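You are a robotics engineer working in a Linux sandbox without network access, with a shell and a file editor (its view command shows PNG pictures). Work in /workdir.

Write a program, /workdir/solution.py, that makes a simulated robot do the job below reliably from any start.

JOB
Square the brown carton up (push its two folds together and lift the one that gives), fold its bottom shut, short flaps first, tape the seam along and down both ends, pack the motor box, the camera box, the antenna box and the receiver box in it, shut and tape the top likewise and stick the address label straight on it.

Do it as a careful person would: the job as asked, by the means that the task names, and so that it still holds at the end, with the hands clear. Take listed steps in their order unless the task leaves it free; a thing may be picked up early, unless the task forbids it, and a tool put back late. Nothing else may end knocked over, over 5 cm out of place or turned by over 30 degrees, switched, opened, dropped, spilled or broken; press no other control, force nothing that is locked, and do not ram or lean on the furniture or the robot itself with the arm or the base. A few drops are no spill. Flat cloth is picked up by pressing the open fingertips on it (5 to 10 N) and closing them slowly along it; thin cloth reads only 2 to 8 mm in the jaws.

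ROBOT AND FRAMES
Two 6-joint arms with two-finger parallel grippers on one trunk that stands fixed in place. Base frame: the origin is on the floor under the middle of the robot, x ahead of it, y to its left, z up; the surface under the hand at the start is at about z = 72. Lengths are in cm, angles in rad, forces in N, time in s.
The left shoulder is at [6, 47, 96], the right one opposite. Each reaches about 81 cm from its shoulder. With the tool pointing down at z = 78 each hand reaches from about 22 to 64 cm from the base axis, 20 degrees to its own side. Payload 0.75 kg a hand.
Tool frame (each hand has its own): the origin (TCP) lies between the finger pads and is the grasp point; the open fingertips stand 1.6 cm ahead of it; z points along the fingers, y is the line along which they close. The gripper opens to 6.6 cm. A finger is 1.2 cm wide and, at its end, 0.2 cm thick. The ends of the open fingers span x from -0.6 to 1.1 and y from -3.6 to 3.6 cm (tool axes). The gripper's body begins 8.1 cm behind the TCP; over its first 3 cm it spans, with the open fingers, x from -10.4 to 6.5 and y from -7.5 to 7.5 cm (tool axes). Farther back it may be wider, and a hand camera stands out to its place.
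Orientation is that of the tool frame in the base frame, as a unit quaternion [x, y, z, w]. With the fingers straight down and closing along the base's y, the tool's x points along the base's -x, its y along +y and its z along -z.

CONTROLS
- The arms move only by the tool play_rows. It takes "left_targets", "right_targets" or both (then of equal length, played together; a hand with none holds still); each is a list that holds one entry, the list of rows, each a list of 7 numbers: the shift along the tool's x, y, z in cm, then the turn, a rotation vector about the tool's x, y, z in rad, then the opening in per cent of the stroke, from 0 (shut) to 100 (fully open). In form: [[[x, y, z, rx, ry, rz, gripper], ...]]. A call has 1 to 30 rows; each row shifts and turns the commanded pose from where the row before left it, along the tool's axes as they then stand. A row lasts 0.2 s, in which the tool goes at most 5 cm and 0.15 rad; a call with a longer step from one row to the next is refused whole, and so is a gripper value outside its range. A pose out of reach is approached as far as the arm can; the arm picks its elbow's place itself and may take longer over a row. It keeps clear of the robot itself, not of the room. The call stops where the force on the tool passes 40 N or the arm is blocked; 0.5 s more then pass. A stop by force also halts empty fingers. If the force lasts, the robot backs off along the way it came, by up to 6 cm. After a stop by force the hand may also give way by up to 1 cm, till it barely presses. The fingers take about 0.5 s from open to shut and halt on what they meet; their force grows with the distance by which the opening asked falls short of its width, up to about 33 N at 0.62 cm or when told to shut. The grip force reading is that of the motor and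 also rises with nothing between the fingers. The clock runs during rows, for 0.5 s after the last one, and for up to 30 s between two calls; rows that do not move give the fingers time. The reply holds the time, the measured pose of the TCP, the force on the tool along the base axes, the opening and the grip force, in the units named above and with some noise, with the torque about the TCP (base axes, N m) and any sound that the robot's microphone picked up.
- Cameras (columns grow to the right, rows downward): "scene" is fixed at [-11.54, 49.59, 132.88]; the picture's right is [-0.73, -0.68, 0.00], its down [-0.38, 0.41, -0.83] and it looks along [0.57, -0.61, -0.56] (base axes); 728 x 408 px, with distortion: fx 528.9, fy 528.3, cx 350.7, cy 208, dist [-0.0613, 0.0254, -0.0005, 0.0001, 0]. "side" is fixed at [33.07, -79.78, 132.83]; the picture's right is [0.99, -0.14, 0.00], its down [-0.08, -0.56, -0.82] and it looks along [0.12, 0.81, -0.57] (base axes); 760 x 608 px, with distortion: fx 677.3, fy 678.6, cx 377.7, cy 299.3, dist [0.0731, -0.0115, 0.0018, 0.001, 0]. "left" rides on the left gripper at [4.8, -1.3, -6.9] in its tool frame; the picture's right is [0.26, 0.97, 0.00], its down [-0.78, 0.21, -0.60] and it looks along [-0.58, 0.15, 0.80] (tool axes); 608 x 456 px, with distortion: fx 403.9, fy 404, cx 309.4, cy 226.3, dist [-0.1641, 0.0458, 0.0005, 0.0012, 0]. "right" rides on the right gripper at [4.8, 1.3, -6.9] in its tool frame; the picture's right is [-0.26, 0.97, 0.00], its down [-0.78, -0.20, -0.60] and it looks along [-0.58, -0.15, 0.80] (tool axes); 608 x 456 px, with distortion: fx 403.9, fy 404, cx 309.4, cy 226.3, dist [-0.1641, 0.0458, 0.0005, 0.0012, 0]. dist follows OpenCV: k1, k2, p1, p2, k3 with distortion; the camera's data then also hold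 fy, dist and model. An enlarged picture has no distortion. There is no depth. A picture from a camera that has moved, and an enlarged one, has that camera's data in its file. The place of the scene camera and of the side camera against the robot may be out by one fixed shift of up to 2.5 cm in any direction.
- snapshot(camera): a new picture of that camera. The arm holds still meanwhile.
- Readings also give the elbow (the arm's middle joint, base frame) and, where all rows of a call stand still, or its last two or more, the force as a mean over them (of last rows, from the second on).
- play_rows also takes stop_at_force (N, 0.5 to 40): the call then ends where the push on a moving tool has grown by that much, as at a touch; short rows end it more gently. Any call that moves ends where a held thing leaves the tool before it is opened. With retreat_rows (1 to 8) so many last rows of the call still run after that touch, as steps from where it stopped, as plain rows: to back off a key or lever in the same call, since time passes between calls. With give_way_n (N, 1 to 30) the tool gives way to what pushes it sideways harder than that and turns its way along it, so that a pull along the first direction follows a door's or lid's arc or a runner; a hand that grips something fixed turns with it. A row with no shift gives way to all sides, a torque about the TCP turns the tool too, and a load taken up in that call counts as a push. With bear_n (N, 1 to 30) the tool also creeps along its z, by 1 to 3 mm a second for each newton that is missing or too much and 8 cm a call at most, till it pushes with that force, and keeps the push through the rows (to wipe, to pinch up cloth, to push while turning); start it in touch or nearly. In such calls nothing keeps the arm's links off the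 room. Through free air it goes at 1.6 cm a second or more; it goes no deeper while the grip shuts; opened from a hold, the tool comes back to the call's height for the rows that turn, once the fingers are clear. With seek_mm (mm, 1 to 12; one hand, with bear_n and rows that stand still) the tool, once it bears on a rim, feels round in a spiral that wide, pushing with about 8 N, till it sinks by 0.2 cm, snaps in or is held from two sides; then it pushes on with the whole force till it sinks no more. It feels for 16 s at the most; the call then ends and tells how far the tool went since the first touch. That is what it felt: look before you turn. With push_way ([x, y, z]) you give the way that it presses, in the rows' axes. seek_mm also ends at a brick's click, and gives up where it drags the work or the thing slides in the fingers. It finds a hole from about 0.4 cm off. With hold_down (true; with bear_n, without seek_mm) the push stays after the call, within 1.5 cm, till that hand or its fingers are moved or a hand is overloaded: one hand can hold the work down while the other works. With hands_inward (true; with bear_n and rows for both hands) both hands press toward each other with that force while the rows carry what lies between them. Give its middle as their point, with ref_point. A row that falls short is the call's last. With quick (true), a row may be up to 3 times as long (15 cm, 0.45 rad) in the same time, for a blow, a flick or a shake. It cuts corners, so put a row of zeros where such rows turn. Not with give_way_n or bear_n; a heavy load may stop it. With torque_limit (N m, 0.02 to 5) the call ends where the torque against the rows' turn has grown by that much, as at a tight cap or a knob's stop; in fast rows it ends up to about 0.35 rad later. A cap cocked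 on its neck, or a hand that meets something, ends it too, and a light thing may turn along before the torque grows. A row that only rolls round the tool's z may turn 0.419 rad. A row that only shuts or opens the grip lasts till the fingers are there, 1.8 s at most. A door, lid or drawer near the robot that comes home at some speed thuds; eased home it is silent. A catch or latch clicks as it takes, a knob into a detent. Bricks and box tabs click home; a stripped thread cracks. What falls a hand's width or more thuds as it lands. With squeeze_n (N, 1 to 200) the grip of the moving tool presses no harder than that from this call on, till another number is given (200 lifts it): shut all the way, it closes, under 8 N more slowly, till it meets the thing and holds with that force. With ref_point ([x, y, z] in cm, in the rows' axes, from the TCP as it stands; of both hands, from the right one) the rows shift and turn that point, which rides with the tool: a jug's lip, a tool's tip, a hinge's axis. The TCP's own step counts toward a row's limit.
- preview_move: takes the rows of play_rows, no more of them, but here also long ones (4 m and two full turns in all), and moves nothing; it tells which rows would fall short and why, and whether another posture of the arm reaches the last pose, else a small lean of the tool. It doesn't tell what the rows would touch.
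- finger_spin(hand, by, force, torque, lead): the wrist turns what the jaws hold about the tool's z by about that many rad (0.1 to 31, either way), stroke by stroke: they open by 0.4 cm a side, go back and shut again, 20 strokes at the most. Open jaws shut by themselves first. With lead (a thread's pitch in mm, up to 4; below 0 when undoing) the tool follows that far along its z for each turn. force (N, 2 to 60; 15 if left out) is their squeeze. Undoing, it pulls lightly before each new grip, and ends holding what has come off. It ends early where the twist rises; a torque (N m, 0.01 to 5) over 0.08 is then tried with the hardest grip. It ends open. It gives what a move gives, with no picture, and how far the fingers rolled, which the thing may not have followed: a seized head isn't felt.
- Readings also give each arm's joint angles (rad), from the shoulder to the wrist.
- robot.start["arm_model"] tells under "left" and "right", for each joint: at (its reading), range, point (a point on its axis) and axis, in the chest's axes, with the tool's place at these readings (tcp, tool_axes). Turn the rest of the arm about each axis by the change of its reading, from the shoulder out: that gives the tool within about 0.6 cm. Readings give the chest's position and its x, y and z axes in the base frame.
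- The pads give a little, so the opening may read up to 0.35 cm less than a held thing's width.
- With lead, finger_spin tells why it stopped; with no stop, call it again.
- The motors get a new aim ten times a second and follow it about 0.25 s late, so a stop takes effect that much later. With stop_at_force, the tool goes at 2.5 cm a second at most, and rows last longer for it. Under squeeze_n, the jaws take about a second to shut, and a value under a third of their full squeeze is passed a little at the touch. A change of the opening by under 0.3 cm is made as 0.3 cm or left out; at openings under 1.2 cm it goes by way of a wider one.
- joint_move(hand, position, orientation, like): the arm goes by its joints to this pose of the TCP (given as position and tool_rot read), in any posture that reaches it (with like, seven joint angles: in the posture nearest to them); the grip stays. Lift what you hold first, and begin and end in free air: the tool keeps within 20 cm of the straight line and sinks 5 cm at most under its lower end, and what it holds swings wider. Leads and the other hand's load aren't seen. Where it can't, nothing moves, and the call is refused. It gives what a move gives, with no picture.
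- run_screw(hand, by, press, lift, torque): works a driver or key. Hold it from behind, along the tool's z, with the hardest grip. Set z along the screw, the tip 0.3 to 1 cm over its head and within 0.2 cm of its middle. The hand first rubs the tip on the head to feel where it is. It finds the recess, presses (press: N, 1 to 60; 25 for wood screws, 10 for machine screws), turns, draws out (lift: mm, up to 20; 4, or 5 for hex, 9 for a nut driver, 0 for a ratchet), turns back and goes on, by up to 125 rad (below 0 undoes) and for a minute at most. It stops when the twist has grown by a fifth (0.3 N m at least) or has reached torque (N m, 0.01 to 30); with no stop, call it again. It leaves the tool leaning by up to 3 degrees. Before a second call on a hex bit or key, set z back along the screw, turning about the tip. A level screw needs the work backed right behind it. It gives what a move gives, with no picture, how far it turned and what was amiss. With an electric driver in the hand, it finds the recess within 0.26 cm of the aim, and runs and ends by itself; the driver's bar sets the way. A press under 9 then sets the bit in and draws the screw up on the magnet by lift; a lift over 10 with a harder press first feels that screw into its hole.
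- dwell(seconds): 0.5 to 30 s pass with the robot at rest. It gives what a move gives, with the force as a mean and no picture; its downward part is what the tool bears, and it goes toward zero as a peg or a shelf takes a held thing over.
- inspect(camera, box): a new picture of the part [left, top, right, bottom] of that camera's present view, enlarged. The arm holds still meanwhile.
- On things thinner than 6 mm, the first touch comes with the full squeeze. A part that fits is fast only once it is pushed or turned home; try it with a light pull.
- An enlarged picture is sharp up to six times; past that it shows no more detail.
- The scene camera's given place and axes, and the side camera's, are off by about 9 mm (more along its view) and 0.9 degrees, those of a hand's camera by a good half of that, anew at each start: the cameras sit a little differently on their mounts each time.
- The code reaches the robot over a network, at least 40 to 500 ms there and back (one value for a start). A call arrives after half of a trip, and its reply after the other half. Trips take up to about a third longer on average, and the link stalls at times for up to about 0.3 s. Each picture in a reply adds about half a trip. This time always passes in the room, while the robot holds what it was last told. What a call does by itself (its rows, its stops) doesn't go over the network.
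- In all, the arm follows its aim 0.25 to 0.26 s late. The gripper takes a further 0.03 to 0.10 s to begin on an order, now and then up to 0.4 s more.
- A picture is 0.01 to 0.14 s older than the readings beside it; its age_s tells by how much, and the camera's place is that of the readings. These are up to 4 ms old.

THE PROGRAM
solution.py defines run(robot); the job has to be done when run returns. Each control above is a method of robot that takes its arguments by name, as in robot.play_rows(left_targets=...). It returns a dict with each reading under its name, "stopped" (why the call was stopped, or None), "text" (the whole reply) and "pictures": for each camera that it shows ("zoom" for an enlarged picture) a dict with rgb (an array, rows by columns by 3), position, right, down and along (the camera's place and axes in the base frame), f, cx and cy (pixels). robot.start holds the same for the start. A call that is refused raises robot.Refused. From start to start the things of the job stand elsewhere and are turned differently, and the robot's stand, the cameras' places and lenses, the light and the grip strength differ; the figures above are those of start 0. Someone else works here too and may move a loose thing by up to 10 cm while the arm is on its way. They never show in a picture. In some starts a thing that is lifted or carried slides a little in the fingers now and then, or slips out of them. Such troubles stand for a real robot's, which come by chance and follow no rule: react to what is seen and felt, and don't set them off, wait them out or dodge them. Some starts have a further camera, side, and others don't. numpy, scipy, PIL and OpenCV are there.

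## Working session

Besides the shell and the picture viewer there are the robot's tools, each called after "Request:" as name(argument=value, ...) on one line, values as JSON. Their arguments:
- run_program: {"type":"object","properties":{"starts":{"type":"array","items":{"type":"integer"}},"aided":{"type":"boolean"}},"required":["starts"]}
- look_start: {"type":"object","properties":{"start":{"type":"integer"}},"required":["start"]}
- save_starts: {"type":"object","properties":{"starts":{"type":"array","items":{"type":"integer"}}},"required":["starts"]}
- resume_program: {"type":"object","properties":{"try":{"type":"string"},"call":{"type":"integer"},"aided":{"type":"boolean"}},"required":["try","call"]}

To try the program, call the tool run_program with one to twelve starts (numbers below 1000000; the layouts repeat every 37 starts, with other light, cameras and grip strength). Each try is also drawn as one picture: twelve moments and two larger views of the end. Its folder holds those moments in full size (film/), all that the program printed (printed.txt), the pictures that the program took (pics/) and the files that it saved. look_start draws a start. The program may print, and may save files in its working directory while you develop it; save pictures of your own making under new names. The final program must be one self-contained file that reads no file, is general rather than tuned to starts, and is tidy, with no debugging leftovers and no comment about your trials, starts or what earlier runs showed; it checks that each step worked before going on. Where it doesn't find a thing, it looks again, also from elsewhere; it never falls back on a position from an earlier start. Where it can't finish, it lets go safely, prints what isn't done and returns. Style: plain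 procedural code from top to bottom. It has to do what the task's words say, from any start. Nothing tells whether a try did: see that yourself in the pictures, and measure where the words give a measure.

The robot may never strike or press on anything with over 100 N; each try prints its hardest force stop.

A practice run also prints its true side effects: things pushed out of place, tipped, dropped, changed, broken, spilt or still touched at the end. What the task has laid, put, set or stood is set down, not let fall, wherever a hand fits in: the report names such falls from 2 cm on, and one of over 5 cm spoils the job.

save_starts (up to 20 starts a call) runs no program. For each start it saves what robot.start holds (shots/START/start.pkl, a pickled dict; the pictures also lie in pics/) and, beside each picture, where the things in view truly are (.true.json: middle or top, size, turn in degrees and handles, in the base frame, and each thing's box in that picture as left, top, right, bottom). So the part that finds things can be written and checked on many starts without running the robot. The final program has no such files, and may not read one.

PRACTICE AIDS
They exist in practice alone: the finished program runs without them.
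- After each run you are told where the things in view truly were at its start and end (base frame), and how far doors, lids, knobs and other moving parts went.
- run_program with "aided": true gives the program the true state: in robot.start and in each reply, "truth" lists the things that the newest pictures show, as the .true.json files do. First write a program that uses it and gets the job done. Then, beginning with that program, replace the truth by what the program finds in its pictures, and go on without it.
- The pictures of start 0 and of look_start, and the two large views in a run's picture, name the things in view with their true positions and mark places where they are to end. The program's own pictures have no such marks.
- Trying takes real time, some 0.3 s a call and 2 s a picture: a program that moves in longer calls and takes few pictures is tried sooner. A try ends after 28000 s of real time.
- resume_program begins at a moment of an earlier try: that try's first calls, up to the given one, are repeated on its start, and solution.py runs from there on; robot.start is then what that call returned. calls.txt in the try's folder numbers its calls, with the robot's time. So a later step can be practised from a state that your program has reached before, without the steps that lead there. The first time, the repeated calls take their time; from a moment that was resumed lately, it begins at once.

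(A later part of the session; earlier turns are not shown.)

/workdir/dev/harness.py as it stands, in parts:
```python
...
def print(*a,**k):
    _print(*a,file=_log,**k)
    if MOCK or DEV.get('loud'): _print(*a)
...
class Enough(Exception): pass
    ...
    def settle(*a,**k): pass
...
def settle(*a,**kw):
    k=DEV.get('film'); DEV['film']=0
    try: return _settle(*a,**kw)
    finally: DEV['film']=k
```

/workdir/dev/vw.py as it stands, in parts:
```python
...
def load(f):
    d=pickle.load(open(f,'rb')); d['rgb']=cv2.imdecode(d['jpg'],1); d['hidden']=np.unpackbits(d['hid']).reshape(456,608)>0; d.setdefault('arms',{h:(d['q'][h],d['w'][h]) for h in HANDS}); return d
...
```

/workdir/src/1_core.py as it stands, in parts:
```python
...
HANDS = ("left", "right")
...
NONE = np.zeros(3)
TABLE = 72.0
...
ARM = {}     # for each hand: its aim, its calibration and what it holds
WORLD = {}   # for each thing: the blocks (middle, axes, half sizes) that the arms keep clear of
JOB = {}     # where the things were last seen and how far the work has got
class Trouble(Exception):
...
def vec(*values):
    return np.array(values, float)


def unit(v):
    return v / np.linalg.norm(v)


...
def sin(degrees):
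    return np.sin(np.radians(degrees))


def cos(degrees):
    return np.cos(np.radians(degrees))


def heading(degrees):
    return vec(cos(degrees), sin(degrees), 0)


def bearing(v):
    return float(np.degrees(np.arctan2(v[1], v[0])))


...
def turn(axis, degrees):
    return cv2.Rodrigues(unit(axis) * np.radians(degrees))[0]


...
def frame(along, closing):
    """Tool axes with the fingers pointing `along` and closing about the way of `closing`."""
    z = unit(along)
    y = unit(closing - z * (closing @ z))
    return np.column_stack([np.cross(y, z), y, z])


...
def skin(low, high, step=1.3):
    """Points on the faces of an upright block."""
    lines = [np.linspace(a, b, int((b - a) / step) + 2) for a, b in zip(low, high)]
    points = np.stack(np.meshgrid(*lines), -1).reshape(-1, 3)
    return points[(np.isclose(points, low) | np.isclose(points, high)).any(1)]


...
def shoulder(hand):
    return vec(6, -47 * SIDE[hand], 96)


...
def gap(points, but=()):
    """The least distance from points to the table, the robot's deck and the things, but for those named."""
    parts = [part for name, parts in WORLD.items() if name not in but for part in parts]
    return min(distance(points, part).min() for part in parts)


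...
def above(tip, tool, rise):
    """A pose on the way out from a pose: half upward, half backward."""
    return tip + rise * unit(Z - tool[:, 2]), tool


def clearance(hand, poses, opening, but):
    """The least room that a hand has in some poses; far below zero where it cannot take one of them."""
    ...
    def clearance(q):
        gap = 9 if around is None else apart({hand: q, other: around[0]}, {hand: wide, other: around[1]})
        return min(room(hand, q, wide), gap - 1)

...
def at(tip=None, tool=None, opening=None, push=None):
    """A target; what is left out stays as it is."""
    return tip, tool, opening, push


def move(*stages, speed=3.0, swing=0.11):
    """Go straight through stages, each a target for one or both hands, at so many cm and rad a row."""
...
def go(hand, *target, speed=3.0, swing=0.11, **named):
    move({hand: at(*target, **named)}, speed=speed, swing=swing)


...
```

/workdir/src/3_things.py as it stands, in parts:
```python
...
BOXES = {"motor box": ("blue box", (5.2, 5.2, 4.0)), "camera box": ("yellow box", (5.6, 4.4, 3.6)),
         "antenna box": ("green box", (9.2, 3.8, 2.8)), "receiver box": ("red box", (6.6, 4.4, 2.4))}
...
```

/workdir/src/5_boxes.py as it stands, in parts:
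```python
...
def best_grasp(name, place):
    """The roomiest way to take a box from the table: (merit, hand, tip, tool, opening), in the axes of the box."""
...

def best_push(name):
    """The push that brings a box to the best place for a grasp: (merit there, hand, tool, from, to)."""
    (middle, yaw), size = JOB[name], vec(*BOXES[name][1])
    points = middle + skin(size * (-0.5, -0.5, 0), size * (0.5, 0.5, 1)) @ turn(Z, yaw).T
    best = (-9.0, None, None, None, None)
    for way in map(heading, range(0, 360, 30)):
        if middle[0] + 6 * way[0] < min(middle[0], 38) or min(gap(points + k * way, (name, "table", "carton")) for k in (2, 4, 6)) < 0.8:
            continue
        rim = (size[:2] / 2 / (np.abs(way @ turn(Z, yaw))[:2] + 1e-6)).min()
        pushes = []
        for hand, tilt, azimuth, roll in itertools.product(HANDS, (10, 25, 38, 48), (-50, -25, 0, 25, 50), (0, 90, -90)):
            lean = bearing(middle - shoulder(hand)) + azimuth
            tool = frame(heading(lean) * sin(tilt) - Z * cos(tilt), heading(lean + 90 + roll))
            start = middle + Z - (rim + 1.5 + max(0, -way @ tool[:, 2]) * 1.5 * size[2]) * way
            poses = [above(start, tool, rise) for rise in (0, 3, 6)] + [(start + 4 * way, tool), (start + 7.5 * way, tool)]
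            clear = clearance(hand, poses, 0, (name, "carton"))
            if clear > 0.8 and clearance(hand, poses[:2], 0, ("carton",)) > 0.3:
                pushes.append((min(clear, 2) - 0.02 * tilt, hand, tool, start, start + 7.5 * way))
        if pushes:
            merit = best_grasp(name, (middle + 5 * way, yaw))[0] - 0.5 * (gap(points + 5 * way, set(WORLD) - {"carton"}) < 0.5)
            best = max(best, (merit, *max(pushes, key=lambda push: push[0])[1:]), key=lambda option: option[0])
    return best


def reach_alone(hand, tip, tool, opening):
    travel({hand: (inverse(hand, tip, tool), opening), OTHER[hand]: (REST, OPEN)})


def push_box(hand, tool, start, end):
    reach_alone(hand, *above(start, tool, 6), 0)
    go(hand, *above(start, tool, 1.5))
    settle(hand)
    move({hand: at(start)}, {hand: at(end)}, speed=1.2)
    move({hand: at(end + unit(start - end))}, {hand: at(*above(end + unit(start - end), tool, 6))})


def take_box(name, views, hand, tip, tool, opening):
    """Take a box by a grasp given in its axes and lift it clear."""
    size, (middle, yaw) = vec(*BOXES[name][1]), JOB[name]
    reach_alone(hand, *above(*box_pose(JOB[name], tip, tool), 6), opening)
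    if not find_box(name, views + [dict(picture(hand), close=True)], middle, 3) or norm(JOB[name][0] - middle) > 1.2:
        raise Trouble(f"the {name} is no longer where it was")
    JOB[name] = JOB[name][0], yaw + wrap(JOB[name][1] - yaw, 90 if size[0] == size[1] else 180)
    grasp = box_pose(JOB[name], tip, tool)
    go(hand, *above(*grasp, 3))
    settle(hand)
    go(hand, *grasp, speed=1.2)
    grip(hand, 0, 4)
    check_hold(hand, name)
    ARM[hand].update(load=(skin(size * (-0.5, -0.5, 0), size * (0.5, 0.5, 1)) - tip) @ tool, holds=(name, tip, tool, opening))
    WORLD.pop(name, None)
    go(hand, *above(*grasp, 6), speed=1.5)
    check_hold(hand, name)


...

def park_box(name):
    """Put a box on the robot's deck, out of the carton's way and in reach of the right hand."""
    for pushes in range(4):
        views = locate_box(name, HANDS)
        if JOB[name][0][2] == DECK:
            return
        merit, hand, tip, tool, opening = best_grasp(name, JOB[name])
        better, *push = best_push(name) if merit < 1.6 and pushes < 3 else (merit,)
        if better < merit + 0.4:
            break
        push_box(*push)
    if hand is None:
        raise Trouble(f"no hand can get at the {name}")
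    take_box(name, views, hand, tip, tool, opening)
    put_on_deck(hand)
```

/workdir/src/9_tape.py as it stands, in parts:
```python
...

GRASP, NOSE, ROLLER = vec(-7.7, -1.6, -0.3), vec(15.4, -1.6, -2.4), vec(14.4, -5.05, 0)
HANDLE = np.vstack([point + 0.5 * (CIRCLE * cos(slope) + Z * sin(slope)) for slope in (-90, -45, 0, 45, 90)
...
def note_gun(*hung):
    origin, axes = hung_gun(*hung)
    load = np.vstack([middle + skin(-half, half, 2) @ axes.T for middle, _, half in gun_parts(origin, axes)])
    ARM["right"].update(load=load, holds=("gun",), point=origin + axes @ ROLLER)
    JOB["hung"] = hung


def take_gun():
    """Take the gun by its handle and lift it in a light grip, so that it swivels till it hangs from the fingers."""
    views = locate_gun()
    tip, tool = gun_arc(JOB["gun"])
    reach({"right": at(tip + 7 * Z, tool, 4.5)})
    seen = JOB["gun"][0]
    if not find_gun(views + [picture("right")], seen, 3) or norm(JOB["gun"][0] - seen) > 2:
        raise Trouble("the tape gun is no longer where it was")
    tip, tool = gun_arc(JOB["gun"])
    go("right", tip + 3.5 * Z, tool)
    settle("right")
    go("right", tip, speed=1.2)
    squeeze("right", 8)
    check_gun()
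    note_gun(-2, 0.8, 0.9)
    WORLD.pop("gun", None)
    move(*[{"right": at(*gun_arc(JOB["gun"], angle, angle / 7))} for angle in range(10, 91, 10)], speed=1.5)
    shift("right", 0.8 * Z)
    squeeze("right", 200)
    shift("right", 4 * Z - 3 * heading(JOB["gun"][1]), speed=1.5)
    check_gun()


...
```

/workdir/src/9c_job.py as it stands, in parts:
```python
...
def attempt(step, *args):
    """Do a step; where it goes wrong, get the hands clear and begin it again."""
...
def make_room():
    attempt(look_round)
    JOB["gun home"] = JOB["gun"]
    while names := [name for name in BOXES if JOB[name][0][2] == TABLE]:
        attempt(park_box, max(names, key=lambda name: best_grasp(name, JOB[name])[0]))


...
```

```bash
cd /workdir && python3 - <<'P'
import re
p='src/9_tape.py'; s=open(p).read()
s=s.replace("vec(-7.7, -1.6, -0.3)","vec(-7.7, -1.6, -1.0)").replace("note_gun(-2, 0.8, 0.9)","note_gun(-3, 0.5, 1.3)")
open(p,'w').write(s)
p='src/5_boxes.py'; s=open(p).read()
old=s[s.index("def best_push"):s.index("def reach_alone")]
new='''def best_push(name):
    """The push that brings a box to the best place for a grasp: (merit there, hand, tool, from, to, force downward).

    Where the fingers have no room behind the box, they bear on its top and draw it along.
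    """
    (middle, yaw), size = JOB[name], vec(*BOXES[name][1])
    points = middle + skin(size * (-0.5, -0.5, 0), size * (0.5, 0.5, 1)) @ turn(Z, yaw).T
    best = (-9.0, None, None, None, None, None)
    for way in map(heading, range(0, 360, 30)):
        if middle[0] + 6 * way[0] < min(middle[0], 38) or min(gap(points + k * way, (name, "table", "carton")) - min(0.8, 0.2 * k) for k in (2, 4, 6)) < 0:
            continue
        rim = (size[:2] / 2 / (np.abs(way @ turn(Z, yaw))[:2] + 1e-6)).min()
        pushes = []
        for hand, tilt, azimuth, roll in itertools.product(HANDS, (-10, 10, 25, 38, 48), (-50, -25, 0, 25, 50), (0, 90, -90)):
            lean = bearing(middle - shoulder(hand)) + azimuth
            tool = frame(heading(lean) * sin(tilt) - Z * cos(tilt), heading(lean + 90 + roll))
            behind = middle + Z - (rim + 1.5 + max(0, -way @ tool[:, 2]) * 1.5 * size[2]) * way
            for start, force in [(behind, 0)] + [(middle + size[2] * Z - 0.6 * way, 6)] * (tilt < 20):
                poses = [above(start, tool, rise) for rise in (0, 3, 6)] + [(start + 4 * way, tool), (start + 7.5 * way, tool)]
                clear = clearance(hand, poses, 0, (name, "carton"))
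                if clear > 0.8 and (force or clearance(hand, poses[:2], 0, ("carton",)) > 0.3):
                    pushes.append((min(clear, 2) - 0.02 * tilt - force, hand, tool, start, start + 7.5 * way, force))
        if pushes:
            push = max(pushes, key=lambda push: push[0])[1:]
            merit = best_grasp(name, (middle + 5 * way, yaw))[0] - 0.5 * (gap(points + 5 * way, set(WORLD) - {"carton"}) < 0.5) - 0.15 * push[-1]
            best = max(best, (merit, *push), key=lambda option: option[0])
    return best


'''
s=s.replace(old,new)
old=s[s.index("def push_box"):s.index("def take_box")]
new='''def push_box(hand, tool, start, end, force):
    back = end + (0.2 * Z if force else unit(start - end))
    reach_alone(hand, *above(start, tool, 6), 0)
    go(hand, *above(start, tool, 1.5))
    settle(hand)
    move({hand: at(start, push=-force * Z)}, {hand: at(end)}, speed=1.2)
    move({hand: at(back, push=NONE)}, {hand: at(*above(back, tool, 6))})


'''
s=s.replace(old,new)
open(p,'w').write(s)
P
cd dev && cat > t25.py <<'P'
from ld import *
c=pickle.load(open('/workdir/runs/127_start23/ck_end.pkl','rb')); ARM.update(c['ARM']); WORLD.update(c['WORLD']); JOB.update(c['JOB'])
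print(JOB['antenna box'],{k:v for k,v in JOB.items() if 'box' in k})
t=time.process_time(); print(best_grasp('antenna box',JOB['antenna box'])[:2]); print(time.process_time()-t)
t=time.process_time(); print(best_push('antenna box')); print(time.process_time()-t)
P
python3 t25.py
```

```text
(array([22.03, 23.69, 72.  ]), np.float64(273.4903095325133)) {'motor box': (array([29.84, 15.48, 72.  ]), np.float64(265.1544497461584)), 'camera box': (array([21.79,  5.09, 72.  ]), np.float64(88.2194099776518)), 'antenna box': (array([22.03, 23.69, 72.  ]), np.float64(273.4903095325133)), 'receiver box': (array([ 3.5,  4.8, 83.3]), 180)}
(-9.0, None)
2.855515019
(-9.0, None, None, None, None, None)
1.208723055
```

```bash
cd /workdir/dev && cat >> t25.py <<'P'
name='antenna box'
(middle, yaw), size = JOB[name], vec(*BOXES[name][1])
points = middle + skin(size * (-0.5, -0.5, 0), size * (0.5, 0.5, 1)) @ turn(Z, yaw).T
print(list(WORLD))
for d in range(0,360,30):
    way=heading(d); g=[gap(points + k * way, (name, "table", "carton")) for k in (0,2,4,6)]
    res=[]
    for hand, tilt, azimuth, roll in itertools.product(HANDS, (-25,-10, 0,10,25), (-50, -25, 0, 25, 50), (0, 90, -90)):
        lean = bearing(middle - shoulder(hand)) + azimuth
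        tool = frame(heading(lean) * sin(tilt) - Z * cos(tilt), heading(lean + 90 + roll))
        start=middle + size[2] * Z - 0.6 * way
        poses = [above(start, tool, rise) for rise in (0, 3, 6)] + [(start + 4 * way, tool), (start + 7.5 * way, tool)]
        res.append((round(clearance(hand, poses, 0, (name, "carton")),2),hand,tilt,azimuth,roll))
    print(d,np.round(g,1),sorted(res)[::-1][:3])
P
python3 t25.py
```

```text
(array([22.03, 23.69, 72.  ]), np.float64(273.4903095325133)) {'motor box': (array([29.84, 15.48, 72.  ]), np.float64(265.1544497461584)), 'camera box': (array([21.79,  5.09, 72.  ]), np.float64(88.2194099776518)), 'antenna box': (array([22.03, 23.69, 72.  ]), np.float64(273.4903095325133)), 'receiver box': (array([ 3.5,  4.8, 83.3]), 180)}
(-9.0, None)
2.64144657
(-9.0, None, None, None, None, None)
1.1817523479999998
['table', 'deck', 'label', 'feeder', 'gun', 'carton', 'motor box', 'camera box', 'antenna box', 'leaflet', 'receiver box']
0 [-0.1  1.6  1.   0.8] [(np.float64(1.2), 'left', -25, 50, 90), (np.float64(1.2), 'left', -25, 50, -90), (np.float64(0.38), 'left', -25, 25, 90)]
30 [-0.1  1.6  2.9  3.8] [(np.float64(1.28), 'left', -25, 50, 90), (np.float64(1.28), 'left', -25, 50, -90), (np.float64(0.46), 'left', -25, 25, 90)]
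60 [-0.1  0.9  1.9  2.9] [(np.float64(1.5), 'left', -25, 50, 90), (np.float64(1.5), 'left', -25, 50, -90), (np.float64(1.22), 'left', -25, 50, 0)]
90 [-0.1 -0.1 -0.1 -0.1] [(np.float64(1.8), 'left', -25, 50, 90), (np.float64(1.8), 'left', -25, 50, -90), (np.float64(1.52), 'left', -25, 50, 0)]
120 [-0.1 -1.1 -2.1 -3.1] [(np.float64(-1.65), 'left', -25, 50, 90), (np.float64(-1.65), 'left', -25, 50, -90), (np.float64(-1.93), 'left', -25, 50, 0)]
150 [-0.1 -1.9 -3.6 -5.3] [(np.float64(-4.18), 'left', -25, 50, 90), (np.float64(-4.18), 'left', -25, 50, -90), (np.float64(-4.46), 'left', -25, 50, 0)]
180 [-0.1 -2.1 -4.1 -6.1] [(np.float64(-5.1), 'left', -25, 50, 90), (np.float64(-5.1), 'left', -25, 50, -90), (np.float64(-5.38), 'left', -25, 50, 0)]
210 [-0.1 -1.9 -3.6 -5.3] [(np.float64(-4.18), 'left', -25, 50, 90), (np.float64(-4.18), 'left', -25, 50, -90), (np.float64(-4.46), 'left', -25, 50, 0)]
240 [-0.1 -1.1 -2.1 -3.1] [(np.float64(-1.65), 'left', -25, 50, 90), (np.float64(-1.65), 'left', -25, 50, -90), (np.float64(-1.93), 'left', -25, 50, 0)]
270 [-0.1 -0.1 -0.1 -0.1] [(np.float64(1.8), 'left', -25, 50, 90), (np.float64(1.8), 'left', -25, 50, -90), (np.float64(1.52), 'left', -25, 50, 0)]
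300 [-0.1  0.9  1.  -0.1] [(np.float64(0.42), 'left', -25, 50, 90), (np.float64(0.42), 'left', -25, 50, -90), (np.float64(0.32), 'left', -25, 50, 0)]
330 [-0.1  1.5 -0.3 -1.9] [(np.float64(0.78), 'left', -25, 50, 90), (np.float64(0.78), 'left', -25, 50, -90), (np.float64(0.42), 'left', -25, 25, 90)]
```

```bash
cd /workdir && python3 - <<'P'
p='src/5_boxes.py'; s=open(p).read()
old=s[s.index("        for hand, tilt, azimuth, roll in itertools.product(HANDS, (-10"):s.index("        if pushes:")]
new='''        for hand, tilt, azimuth, roll in itertools.product(HANDS, (-25, -10, 10, 25, 38, 48), (-50, -25, 0, 25, 50), (0, 90, -90)):
            lean = bearing(middle - shoulder(hand)) + azimuth
            tool = frame(heading(lean) * sin(tilt) - Z * cos(tilt), heading(lean + 90 + roll))
            behind = middle + Z - (rim + 1.5 + max(0, -way @ tool[:, 2]) * 1.5 * size[2]) * way
            for start, force in [(behind, 0)] * (tilt > 0) + [(middle + size[2] * Z - 0.6 * way, 6)] * (tilt < 20):
                poses = [above(start, tool, rise) for rise in (0, 3, 6)] + [(start + 4 * way, tool), (start + 7.5 * way, tool)]
                clear = clearance(hand, poses, 0, (name, "carton"))
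                if clear > 0.8 and (force or clearance(hand, poses[:2], 0, ("carton",)) > 0.3):
                    pushes.append((min(clear, 2) - 0.02 * abs(tilt) - force, hand, tool, start, start + 7.5 * way, force))
'''
s=s.replace(old,new)
open(p,'w').write(s)
P
cd dev && python3 t25.py | head -5; cd .. && dev/r && python3 dev/mock.py 10 2>&1 | tail -3
```

```text
(array([22.03, 23.69, 72.  ]), np.float64(273.4903095325133)) {'motor box': (array([29.84, 15.48, 72.  ]), np.float64(265.1544497461584)), 'camera box': (array([21.79,  5.09, 72.  ]), np.float64(88.2194099776518)), 'antenna box': (array([22.03, 23.69, 72.  ]), np.float64(273.4903095325133)), 'receiver box': (array([ 3.5,  4.8, 83.3]), 180)}
(-9.0, None)
3.1534420649999997
(np.float64(1.1903741587032846), 'left', array([[-0.1 , -0.9 , -0.42],
       [-1.  ,  0.09,  0.04],
15:43:41

END look_round1 t 27.9 calls 9 real 1
MOCK OK 9 calls 27.9 s
```

```bash
cd /workdir && python3 - <<'P'
p='src/5_boxes.py'; s=open(p).read()
s=s.replace('''def park_box(name):
    """Put a box on the robot's deck, out of the carton's way and in reach of the right hand."""
''','''def park_box():
    """Put the box that is easiest to take on the robot's deck, out of the carton's way and in reach of the right hand."""
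    name = max(BOXES, key=lambda name: best_grasp(name, JOB[name])[0] if JOB[name][0][2] == TABLE else -99)
''')
open(p,'w').write(s)
p='src/9c_job.py'; s=open(p).read()
s=s.replace('''    while names := [name for name in BOXES if JOB[name][0][2] == TABLE]:
        attempt(park_box, max(names, key=lambda name: best_grasp(name, JOB[name])[0]))
''','''    while any(JOB[name][0][2] == TABLE for name in BOXES):
        attempt(park_box)
''')
open(p,'w').write(s)
P
dev/r; cat src/6_square.py
```

```text
15:43:56
# ---------------------------------------------------------------- squaring the carton up

PIVOT, SWING, FRONT_WALL = 11.0, 14.9, 7.6
OVERFOLD = 135


def locate_flat_carton():
    middle = JOB["flat carton"][0]
    locate("carton", lambda views, radius: find_flat_carton(views, middle, radius), HANDS, middle, 46)
    middle, yaw = JOB["flat carton"]
    x, y, _ = middle - FRONT_WALL * heading(yaw)
    JOB["carton"] = dict(x=x, y=y, yaw=yaw, lying=True, shear=2, **UNFOLDED)


def locate_carton(*free):
    """Look at the carton with the free hands; returns its middle and u."""
    middle, axes = carton_frame(JOB["carton"])
    line = None if JOB["carton"]["lying"] else axes[:, 0] * np.sign(-axes[1, 0])
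    locate("carton", partial(find_carton, free), [hand for hand in HANDS if not busy(hand)], middle, 42, line)
    return carton_frame(JOB["carton"])[0], heading(JOB["carton"]["yaw"])


def carton_foot():
    """The point of the table under the carton's lowest wall or its bottom, and u."""
    return vec(JOB["carton"]["x"], JOB["carton"]["y"], TABLE), heading(JOB["carton"]["yaw"])


def stop_pose(foot, u, back=0.0, lean=32):
    """The left hand's shut fingertips at the left fold of the carton whose lower wall has its middle at `foot`."""
    return foot - (PIVOT + 0.2 + back) * u + 0.15 * Z, frame(u * sin(lean) - Z * cos(lean), -u)


def right_fold(foot, u, shear):
    return foot + (PIVOT + SWING * cos(shear)) * u + (CARD + SWING * sin(shear)) * Z


def lift_pose(foot, u, shear, back=0.0):
    """The right hand's fingertips side by side, their edges on the right fold."""
    return right_fold(foot, u, shear) + (0.4 + back) * u - 0.55 * Z, frame(-u * sin(24) - Z * cos(24), np.cross(u, Z))


def astride_pose(foot, u, shear, back=0.0, down=0.7):
    """The right hand astride the right fold: one finger on the wall below it and the other on the wall above."""
    tool = frame(-u * sin(28) - Z * cos(28), -u)
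    return right_fold(foot, u, shear) + back * u - down * Z + tool @ vec(0, 1.8, np.interp(shear, (60, 90), (1, 0))), tool


def clamp_pose(hand, point, u, roll, tilt, back=0.0):
    """Fingertips on an end wall, on the line through a point; at roll 0 the hand's back camera is up, at 90 away from the robot."""
    s = SIDE[hand]
    return point + s * (LENGTH / 2 - 0.2 + back) * u, frame(-s * u * cos(tilt) - Z * sin(tilt), -s * turn(u, -roll) @ np.cross(Z, u))


def squaring_room(middle, yaw):
    """How much room the carton and the hands have to square it up at a place."""
    u = heading(yaw)
    foot = middle - FRONT_WALL * u
    folded = carton_faces(dict(x=foot[0], y=foot[1], yaw=yaw, lying=True, shear=OVERFOLD, **UNFOLDED))
    edges = np.linspace(folded, np.roll(folded, 1, axis=1), 9).reshape(-1, 3)
    rooms = [gap(edges, ("table", "carton")),
             clearance("left", [stop_pose(foot, u, 1.5), stop_pose(foot, u, -1), stop_pose(foot, u, 1.5, 45)], 0, ("carton",)),
             clearance("right", [lift_pose(foot, u, shear, 1.5) for shear in (2, 20, 50, 88)], 2.4, ("carton",)),
             clearance("right", [astride_pose(foot, u, shear, 2) for shear in (25, 60, 100, OVERFOLD)], 3.6, ("carton",))]
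    rooms += [clearance(hand, [clamp_pose(hand, foot + 7.8 * Z, u, 12, 7, back) for back in (0, 3)], 0, ("carton",)) for hand in HANDS]
    return min(rooms)


def pressing(hand, point, place):
    """The pose in which a hand's shut fingertips bear on a point of the flat carton when that lies at a place."""
    middle, yaw = place
    tip = middle + turn(Z, yaw) @ point
    outward = unit((tip - shoulder(hand)) * (1, 1, 0))
    lean = np.interp(norm(tip - shoulder(hand)), (57, 66), (0, 14))
    return tip, frame(outward * sin(lean) - Z * cos(lean), np.cross(Z, outward))


def drag(points, places):
    """Slide the flat carton through places; `points` tells for one or both hands where they bear on it."""
    poses = [{hand: pressing(hand, point, place) for hand, point in points.items()} for place in places]
    travel({hand: (inverse(hand, *above(*poses[0][hand], 5)) if hand in points else REST, 0) for hand in HANDS})
    move({hand: at(tip + 1.2 * Z) for hand, (tip, _) in poses[0].items()})
    settle(*points, within=0.4)
    stages = [{hand: at(tip, push=-5 * Z) for hand, (tip, _) in poses[0].items()}] * 2
    for before, after in zip(poses, poses[1:]):
        stages.append({hand: at(tip, tool, push=3 * unit(tip - before[hand][0]) - 5 * Z) for hand, (tip, tool) in after.items()})
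    move(*stages, speed=1.2)
    move({hand: at(push=NONE) for hand in points}, {hand: at(*above(*poses[-1][hand], 5)) for hand in points})


def place_flat_carton():
    """Slide the flat carton to where it lies across the robot with room all round."""
    goals = [(vec(x, y, TABLE), yaw) for x in (39.5, 37.5, 41.5) for y in range(-16, -35, -2) for yaw in (-90, -83, -97)]
    rooms = [min(squaring_room(*goal), 3) for goal in goals]
    for _ in range(6):
        locate_flat_carton()
        middle, yaw = JOB["flat carton"]
        merits = [clear - 0.04 * norm(place - middle) - 0.15 * abs(place[0] - 39.5) - 0.04 * abs(turned + 90)
                  for clear, (place, turned) in zip(rooms, goals)]
        goal, turned = goals[np.argmax(merits)]
        if abs(yaw + 90) < 13 and 35.5 < middle[0] < 46 and squaring_room(middle, yaw) > min(1.5, max(rooms) - 0.7):
            return
        places = [(middle + (goal - middle) * k, yaw + (turned - yaw) * k) for k in np.linspace(0, 1, 7)]
        ways = []
        for point in (vec(-15, v, 0.8) for v in (0, -4.5, 4.5, -9, 9)):
            good = [tip[0] > 31 and clearance("left", [(tip, tool), above(tip, tool, 5)], 0, ("carton",)) > 1
                    for tip, tool in (pressing("left", point, place) for place in places)]
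            ways.append(((good + [False]).index(False), point))
        count, point = max(ways, key=lambda way: way[0])
        if count >= 3:
            drag({"left": point, "right": vec(7, 0, 1.15)}, places[:count])
        else:
            toward = goal - middle if norm(goal - middle) > 3 else 4 * Y
            drag({"right": vec(1, 0, 1.15)}, [(middle + toward * k, yaw) for k in (0, 0.2, 1)])
    raise Trouble("the flat carton does not slide to where there is room")


def open_carton():
    """Push the two folds together and lift the right one till the walls stand upright; returns whether it gave.

    It gives only when the fingertips bear on the cut edge of the card, so their height is taken from a touch on the table.
    """
    foot, u = carton_foot()
    starts = {"left": stop_pose(foot, u, 0.9), "right": lift_pose(foot, u, 2, 1.3)}
    reach({hand: at(*above(*start, 7), opening) for (hand, start), opening in zip(starts.items(), (0, 2.4))})
    move({hand: at(tip + 1.5 * Z) for hand, (tip, _) in starts.items()})
    settle(*HANDS)
    move({hand: at(tip - 0.45 * Z) for hand, (tip, _) in starts.items()}, speed=0.6)
    stop, start = (tip + (pose(hand)[0] - tip) * Z for hand, (tip, _) in starts.items())
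    rise = 0.16
    for _ in range(4):
        move({"left": at(stop + 0.05 * Z, push=NONE), "right": at(start + rise * Z, push=NONE)}, {"right": at(start + rise * Z - 0.7 * u)})
        settle("right", within=0.06)
        move({"right": at(start + rise * Z - 3 * u)}, {"left": at(push=3 * u), "right": at(push=-3 * u)}, speed=0.6)
        error = (pose("right")[0] - start)[2] - 0.24
        if abs(error) < 0.11:
            break
        rise -= 0.8 * error
    span = norm(pose("right")[0] - pose("left")[0])
    nose = pose("right")[0] - 0.6 * u - right_fold(foot, u, 2)

    def stages(shears, forces):
        tips = [right_fold(foot, u, shear) + nose for shear in shears]
        return [{"left": at(push=force * u), "right": at(tip, push=force * unit(stop - tip))} for tip, force in zip(tips, forces)]

    move(*stages((2, 6, 12, 18, 24, 32, 40), (10, 14, 15, 12, 9, 6, 4)), speed=0.7)
    gave = 1.1 < span - norm(pose("right")[0] - pose("left")[0]) < 3.6
    if gave:
        move(*stages(range(48, 89, 8), [4] * 6), *stages(range(80, 23, -8), [1] * 8), speed=1.3)
    else:
        move(*stages((30, 15, 4), (3, 3, 1)), speed=1.3)
    move({hand: at(aim(hand)[0] + 2.5 * SIDE[hand] * u + Z, push=NONE) for hand in HANDS})
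    return gave


def raise_carton():
    """Push the half-open carton just past upright against the left hand and bear down on it with the right."""
    (foot, u), shear = carton_foot(), JOB["carton"]["shear"]
    reach({"left": at(*above(*stop_pose(foot, u, 1, 45), 7), 0), "right": at(*above(*astride_pose(foot, u, shear, 2), 6), 3.6)})
    move({"left": at(stop_pose(foot, u, 0.7)[0] + 1.5 * Z), "right": at(*above(*astride_pose(foot, u, shear, 2), 1))})
    settle(*HANDS)
    foot = foot - 0.5 * u
    move({"left": at(stop_pose(foot, u, 0.2)[0], push=-2 * Z), "right": at(*astride_pose(foot, u, shear, 2))}, speed=0.7)
    move(*[{"left": at(push=4 * u - 2 * Z),
            "right": at(*astride_pose(foot, u, angle, -0.3), push=-5 * u - np.interp(angle, (75, 97), (2, 11)) * Z)}
           for angle in np.linspace(shear, 97, 9)], speed=1.1)
    move({"left": at(push=NONE), "right": at(push=-4 * u - 13 * Z)}, speed=0.6)
    shift("left", -8 * u + 14 * Z)
    set_carton(x=foot[0], y=foot[1], shear=97)


def overfold_carton():
    """Fold the carton over the other way, so that it springs back nearer to square."""
    if JOB["carton"]["shear"] < 70:
        raise_carton()
    else:
        (foot, u), shear = carton_foot(), JOB["carton"]["shear"]
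        reach({"right": at(*above(*astride_pose(foot, u, shear, 1.5), 4), 3.6)})
        move({"right": at(*astride_pose(foot, u, shear, 0.6, 0))}, {"right": at(*astride_pose(foot, u, shear, 0.3, 0.5), push=-8 * Z)}, speed=0.8)
    (foot, u), shear = carton_foot(), JOB["carton"]["shear"]
    over = [at(*astride_pose(foot, u, angle, np.interp(angle, (97, 120), (0, 1)), 0.6), push=-np.interp(angle, (102, 125), (13, 5)) * Z)
            for angle in np.linspace(shear + 3, OVERFOLD, 10)]
    back = [at(*astride_pose(foot, u, angle, 1.4 + (OVERFOLD - angle) / 30, 0.8 - (OVERFOLD - angle) / 40), push=NONE)
            for angle in range(OVERFOLD - 5, 84, -10)]
    crease = [at(push=-12 * Z)] * 25
    move(*[{"right": target} for target in over + crease + back + [at(back[-1][0] + 5 * u + 3 * Z)]], speed=1.4)
    set_carton(shear=85)


def open_up():
    for _ in range(5):
        place_flat_carton()
        if open_carton():
            return set_carton(shear=30)
    raise Trouble("the carton's fold does not give")


def square_up():
    for least in (88.5, 88.5, 88, 87, 86, 86, 86):
        locate_carton("shear")
        if JOB["carton"]["shear"] > least:
            return
        overfold_carton()
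    raise Trouble("the carton does not stay square")
```

Request:
run_program(starts=[0,11,13,20,23,33,24,31,3,6,8,15], aided=true)

```text
start 0: the program ran to its end; ended at 1373 s after 760 calls; force stops 0; side effects: none; picture: runs/135_start0/film.png
truly, at the start (base frame, cm): brown carton middle [44.3, -10.8, 72.2], turned -108.0 degrees; motor box middle [37.4, 23.9, 74.0], turned 157.0 degrees; brown carton inside top [40.1, -9.4, 79.8], turned -108.0 degrees; camera box middle [31.3, 6.9, 73.8], turned 117.0 degrees; antenna box middle [46.6, 22.0, 73.4], turned -79.0 degrees; receiver box middle [41.0, 9.2, 73.2], turned 88.0 degrees; address label middle [56.1, 13.2, 79.5], turned -66.0 degrees; label feeder middle [59.6, 14.8, 75.7], turned -66.0 degrees; brown carton left bottom flap middle [37.3, -4.9, 72.8], turned to 0.0 degrees (shut 90.0, open 0.0); brown carton back bottom flap middle [31.3, -22.4, 73.1], turned to 0.0 degrees (shut 90.0, open 0.0); brown carton front bottom flap middle [35.9, -8.1, 72.2], turned to 0.0 degrees (shut 90.0, open 0.0); brown carton back wall middle [39.8, -25.1, 73.1], turned to 178.0 degrees (shut 90.0, open 0.0); brown carton right bottom flap middle [30.6, -25.8, 72.4], turned to -0.0 degrees (shut 90.0, open 0.0); brown carton left wall middle [45.4, -7.5, 72.8], turned to 2.0 degrees (shut 90.0, open 0.0); brown carton right wall middle [38.7, -28.4, 72.4], turned to 2.0 degrees (shut 90.0, open 0.0); brown carton back top flap middle [48.2, -27.8, 73.1], turned to 0.0 degrees (shut 90.0, open 0.0)
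truly, at the end (base frame, cm): brown carton middle [46.3, -13.8, 77.2], turned -97.0 degrees; motor box middle [43.2, -11.4, 74.6], turned -10.0 degrees; brown carton inside top [38.7, -12.8, 72.8], turned -97.0 degrees; camera box middle [35.8, -10.6, 74.4], turned -97.0 degrees; antenna box middle [41.6, -19.2, 74.1], turned -97.0 degrees; receiver box middle [35.5, -17.8, 73.9], turned 82.0 degrees; address label middle [35.7, -11.4, 82.5], turned 173.0 degrees; brown carton right top flap middle [37.7, -20.1, 81.7], turned to 93.8 degrees (shut 90.0, open 0.0); brown carton right wall middle [37.2, -23.9, 77.2], turned to 89.9 degrees (shut 90.0, open 0.0); brown carton front top flap middle [42.5, -13.3, 82.3], turned to 90.5 degrees (shut 90.0, open 0.0); brown carton back top flap middle [34.8, -12.3, 82.3], turned to 90.6 degrees (shut 90.0, open 0.0); red tape gun middle [50.2, -49.9, 74.9], turned -6.0 degrees; brown carton right bottom flap middle [37.7, -20.1, 72.5], turned to 89.7 degrees (shut 90.0, open 0.0); brown carton back wall middle [31.1, -11.8, 77.2], turned to 90.1 degrees (shut 90.0, open 0.0); brown carton left top flap middle [39.6, -5.5, 81.5], turned to 95.7 degrees (shut 90.0, open 0.0); brown carton front bottom flap middle [42.5, -13.3, 72.2], turned to 90.0 degrees (shut 90.0, open 0.0)
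truly, parts that move: brown carton left bottom flap turns from 90 (shut) to 0 (open) degrees: 0 at the start, 0 to 172 on the way, 89.7 at the end; brown carton back bottom flap turns from 90 (shut) to 0 (open) degrees: 0 at the start, 0 to 90.8 on the way, 90 at the end; brown carton front bottom flap turns from 90 (shut) to 0 (open) degrees: 0 at the start, 0 to 90.6 on the way, 90 at the end; brown carton back wall turns from 90 (shut) to 0 (open) degrees: 178 at the start, 45 to 178 on the way, 90.1 at the end; brown carton right bottom flap turns from 90 (shut) to 0 (open) degrees: -0 at the start, -0 to 172 on the way, 89.7 at the end; brown carton left wall turns from 90 (shut) to 0 (open) degrees: 2 at the start, 2 to 135 on the way, 89.9 at the end; brown carton right wall turns from 90 (shut) to 0 (open) degrees: 2 at the start, 2 to 135 on the way, 89.9 at the end; brown carton back top flap turns from 90 (shut) to 0 (open) degrees: 0 at the start, -68.6 to 90.7 on the way, 90.6 at the end
END travel1 t 1373.0 calls 760 real 1501

start 11: the program ran to its end; ended at 597 s after 323 calls; force stops 0; side effects: ct motor is still touched; ct camera is still touched; ct antenna is still touched; ct receiver is still touched; picture: runs/135_start11/film.png
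truly, at the start (base frame, cm): brown carton middle [40.4, -14.9, 72.2], turned -78.0 degrees; motor box middle [29.4, 2.7, 74.0], turned 117.0 degrees; brown carton inside top [36.0, -15.8, 79.8], turned -78.0 degrees; camera box middle [43.8, 14.9, 73.8], turned -172.0 degrees; antenna box middle [42.1, 7.1, 73.4], turned 12.0 degrees; receiver box middle [40.8, 0.7, 73.2], turned 2.0 degrees; address label middle [55.0, 7.9, 79.5], turned -91.0 degrees; brown carton back bottom flap middle [34.8, -31.4, 73.1], turned to 0.0 degrees (shut 90.0, open 0.0); brown carton back wall middle [43.5, -29.6, 73.1], turned to 178.0 degrees (shut 90.0, open 0.0); brown carton right bottom flap middle [35.9, -34.8, 72.4], turned to -0.0 degrees (shut 90.0, open 0.0); brown carton front bottom flap middle [31.7, -16.7, 72.2], turned to 0.0 degrees (shut 90.0, open 0.0); brown carton right wall middle [44.2, -33.0, 72.4], turned to 2.0 degrees (shut 90.0, open 0.0); brown carton left bottom flap middle [31.4, -13.2, 72.8], turned to 0.0 degrees (shut 90.0, open 0.0); brown carton left wall middle [39.7, -11.5, 72.8], turned to 2.0 degrees (shut 90.0, open 0.0); brown carton back top flap middle [52.2, -27.7, 73.1], turned to 0.0 degrees (shut 90.0, open 0.0); brown carton right top flap middle [52.5, -31.2, 72.4], turned to -0.0 degrees (shut 90.0, open 0.0)
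truly, at the end (base frame, cm): brown carton middle [53.2, -19.0, 84.6], turned 19.0 degrees; motor box middle [3.4, -4.9, 85.3], turned 91.0 degrees; brown carton inside top [50.7, -11.7, 89.1], turned 19.0 degrees; camera box middle [3.9, 4.5, 85.1], turned 180.0 degrees; antenna box middle [13.9, 4.9, 84.7], turned -2.0 degrees; receiver box middle [13.5, -4.9, 84.5], turned 1.0 degrees; address label middle [55.0, 7.9, 79.5], turned -91.0 degrees; brown carton left bottom flap middle [43.6, -14.1, 89.1], turned to 93.9 degrees (shut 90.0, open 0.0); brown carton back bottom flap middle [49.3, -8.1, 89.7], turned to 90.3 degrees (shut 90.0, open 0.0); brown carton left wall middle [40.0, -15.3, 84.6], turned to 90.6 degrees (shut 90.0, open 0.0); brown carton front bottom flap middle [51.9, -15.4, 89.7], turned to 90.4 degrees (shut 90.0, open 0.0); brown carton back wall middle [48.1, -4.5, 84.6], turned to 89.4 degrees (shut 90.0, open 0.0); brown carton right bottom flap middle [57.6, -9.5, 89.0], turned to 94.3 degrees (shut 90.0, open 0.0); brown carton right wall middle [61.2, -8.2, 84.6], turned to 90.6 degrees (shut 90.0, open 0.0); label feeder middle [58.8, 7.8, 75.7], turned -91.0 degrees
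truly, parts that move: brown carton back bottom flap turns from 90 (shut) to 0 (open) degrees: 0 at the start, 0 to 90.4 on the way, 90.3 at the end; brown carton back wall turns from 90 (shut) to 0 (open) degrees: 178 at the start, 45 to 178 on the way, 89.4 at the end; brown carton right bottom flap turns from 90 (shut) to 0 (open) degrees: -0 at the start, -0 to 172 on the way, 94.3 at the end; brown carton front bottom flap turns from 90 (shut) to 0 (open) degrees: 0 at the start, 0 to 90.5 on the way, 90.4 at the end; brown carton right wall turns from 90 (shut) to 0 (open) degrees: 2 at the start, 2 to 135 on the way, 90.6 at the end; brown carton left bottom flap turns from 90 (shut) to 0 (open) degrees: 0 at the start, 0 to 172 on the way, 93.9 at the end; brown carton left wall turns from 90 (shut) to 0 (open) degrees: 2 at the start, 2 to 135 on the way, 90.6 at the end; brown carton back top flap turns from 90 (shut) to 0 (open) degrees: 0 at the start, -0.5 to 2.1 on the way, 0.5 at the end
END tape_half2 t 596.9 calls 323 real 814 
 tape_half2@297 centre_carton>twist_carton>reach: a pose is out of reach 
 tape_half2@305 centre_carton>twist_carton>reach: a pose is out of reach 
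 tape_half2@312 centre_carton>twist_carton>reach: a pose is out of reach 
 tape_half2@319 centre_carton>twist_carton>reach: a pose is out of reach

start 13: the program ran to its end; ended at 447 s after 215 calls; force stops 0; side effects: ct motor is still touched; ct camera is still touched; ct antenna is still touched; ct receiver is still touched; picture: runs/135_start13/film.png
truly, at the start (base frame, cm): brown carton middle [38.0, -11.2, 72.2], turned -99.0 degrees; motor box middle [28.7, 18.3, 74.0], turned 4.0 degrees; brown carton inside top [33.6, -10.5, 79.8], turned -99.0 degrees; camera box middle [30.1, 6.7, 73.8], turned -94.0 degrees; antenna box middle [41.7, 20.6, 73.4], turned 79.0 degrees; receiver box middle [38.6, 7.9, 73.2], turned 145.0 degrees; address label middle [49.5, 16.0, 79.5], turned -81.0 degrees; brown carton left bottom flap middle [30.1, -6.4, 72.8], turned to 0.0 degrees (shut 90.0, open 0.0); brown carton front bottom flap middle [29.2, -9.8, 72.2], turned to 0.0 degrees (shut 90.0, open 0.0); brown carton left wall middle [38.5, -7.8, 72.8], turned to 2.0 degrees (shut 90.0, open 0.0); label feeder middle [53.3, 16.6, 75.7], turned -81.0 degrees; brown carton back bottom flap middle [26.8, -24.6, 73.1], turned to 0.0 degrees (shut 90.0, open 0.0); brown carton back wall middle [35.6, -26.0, 73.1], turned to 178.0 degrees (shut 90.0, open 0.0); brown carton left top flap middle [46.9, -9.1, 72.8], turned to 0.0 degrees (shut 90.0, open 0.0); brown carton front top flap middle [46.7, -12.6, 72.2], turned to 0.0 degrees (shut 90.0, open 0.0); brown carton right bottom flap middle [26.7, -28.2, 72.4], turned to -0.0 degrees (shut 90.0, open 0.0)
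truly, at the end (base frame, cm): brown carton middle [30.2, -15.9, 84.6], turned -91.0 degrees; motor box middle [13.8, 4.8, 85.3], turned 0.0 degrees; brown carton inside top [37.9, -16.0, 89.1], turned -91.0 degrees; camera box middle [3.8, -4.9, 85.1], turned -180.0 degrees; antenna box middle [14.1, -4.7, 84.7], turned -1.0 degrees; receiver box middle [3.7, 4.6, 84.5], turned -180.0 degrees; address label middle [49.5, 16.0, 79.5], turned -81.0 degrees; brown carton right bottom flap middle [37.8, -27.1, 93.1], turned to -0.0 degrees (shut 90.0, open 0.0); brown carton left bottom flap middle [38.0, -4.7, 93.1], turned to 0.0 degrees (shut 90.0, open 0.0); brown carton right wall middle [37.8, -27.1, 84.6], turned to 90.4 degrees (shut 90.0, open 0.0); brown carton left wall middle [38.0, -4.7, 84.6], turned to 90.4 degrees (shut 90.0, open 0.0); brown carton back bottom flap middle [45.6, -15.9, 93.5], turned to 0.0 degrees (shut 90.0, open 0.0); brown carton front bottom flap middle [30.2, -15.9, 93.5], turned to 0.2 degrees (shut 90.0, open 0.0); brown carton back wall middle [45.6, -15.9, 84.6], turned to 89.6 degrees (shut 90.0, open 0.0); brown carton right top flap middle [37.8, -27.1, 76.2], turned to -0.0 degrees (shut 90.0, open 0.0); brown carton left top flap middle [38.0, -4.7, 76.2], turned to 0.0 degrees (shut 90.0, open 0.0)
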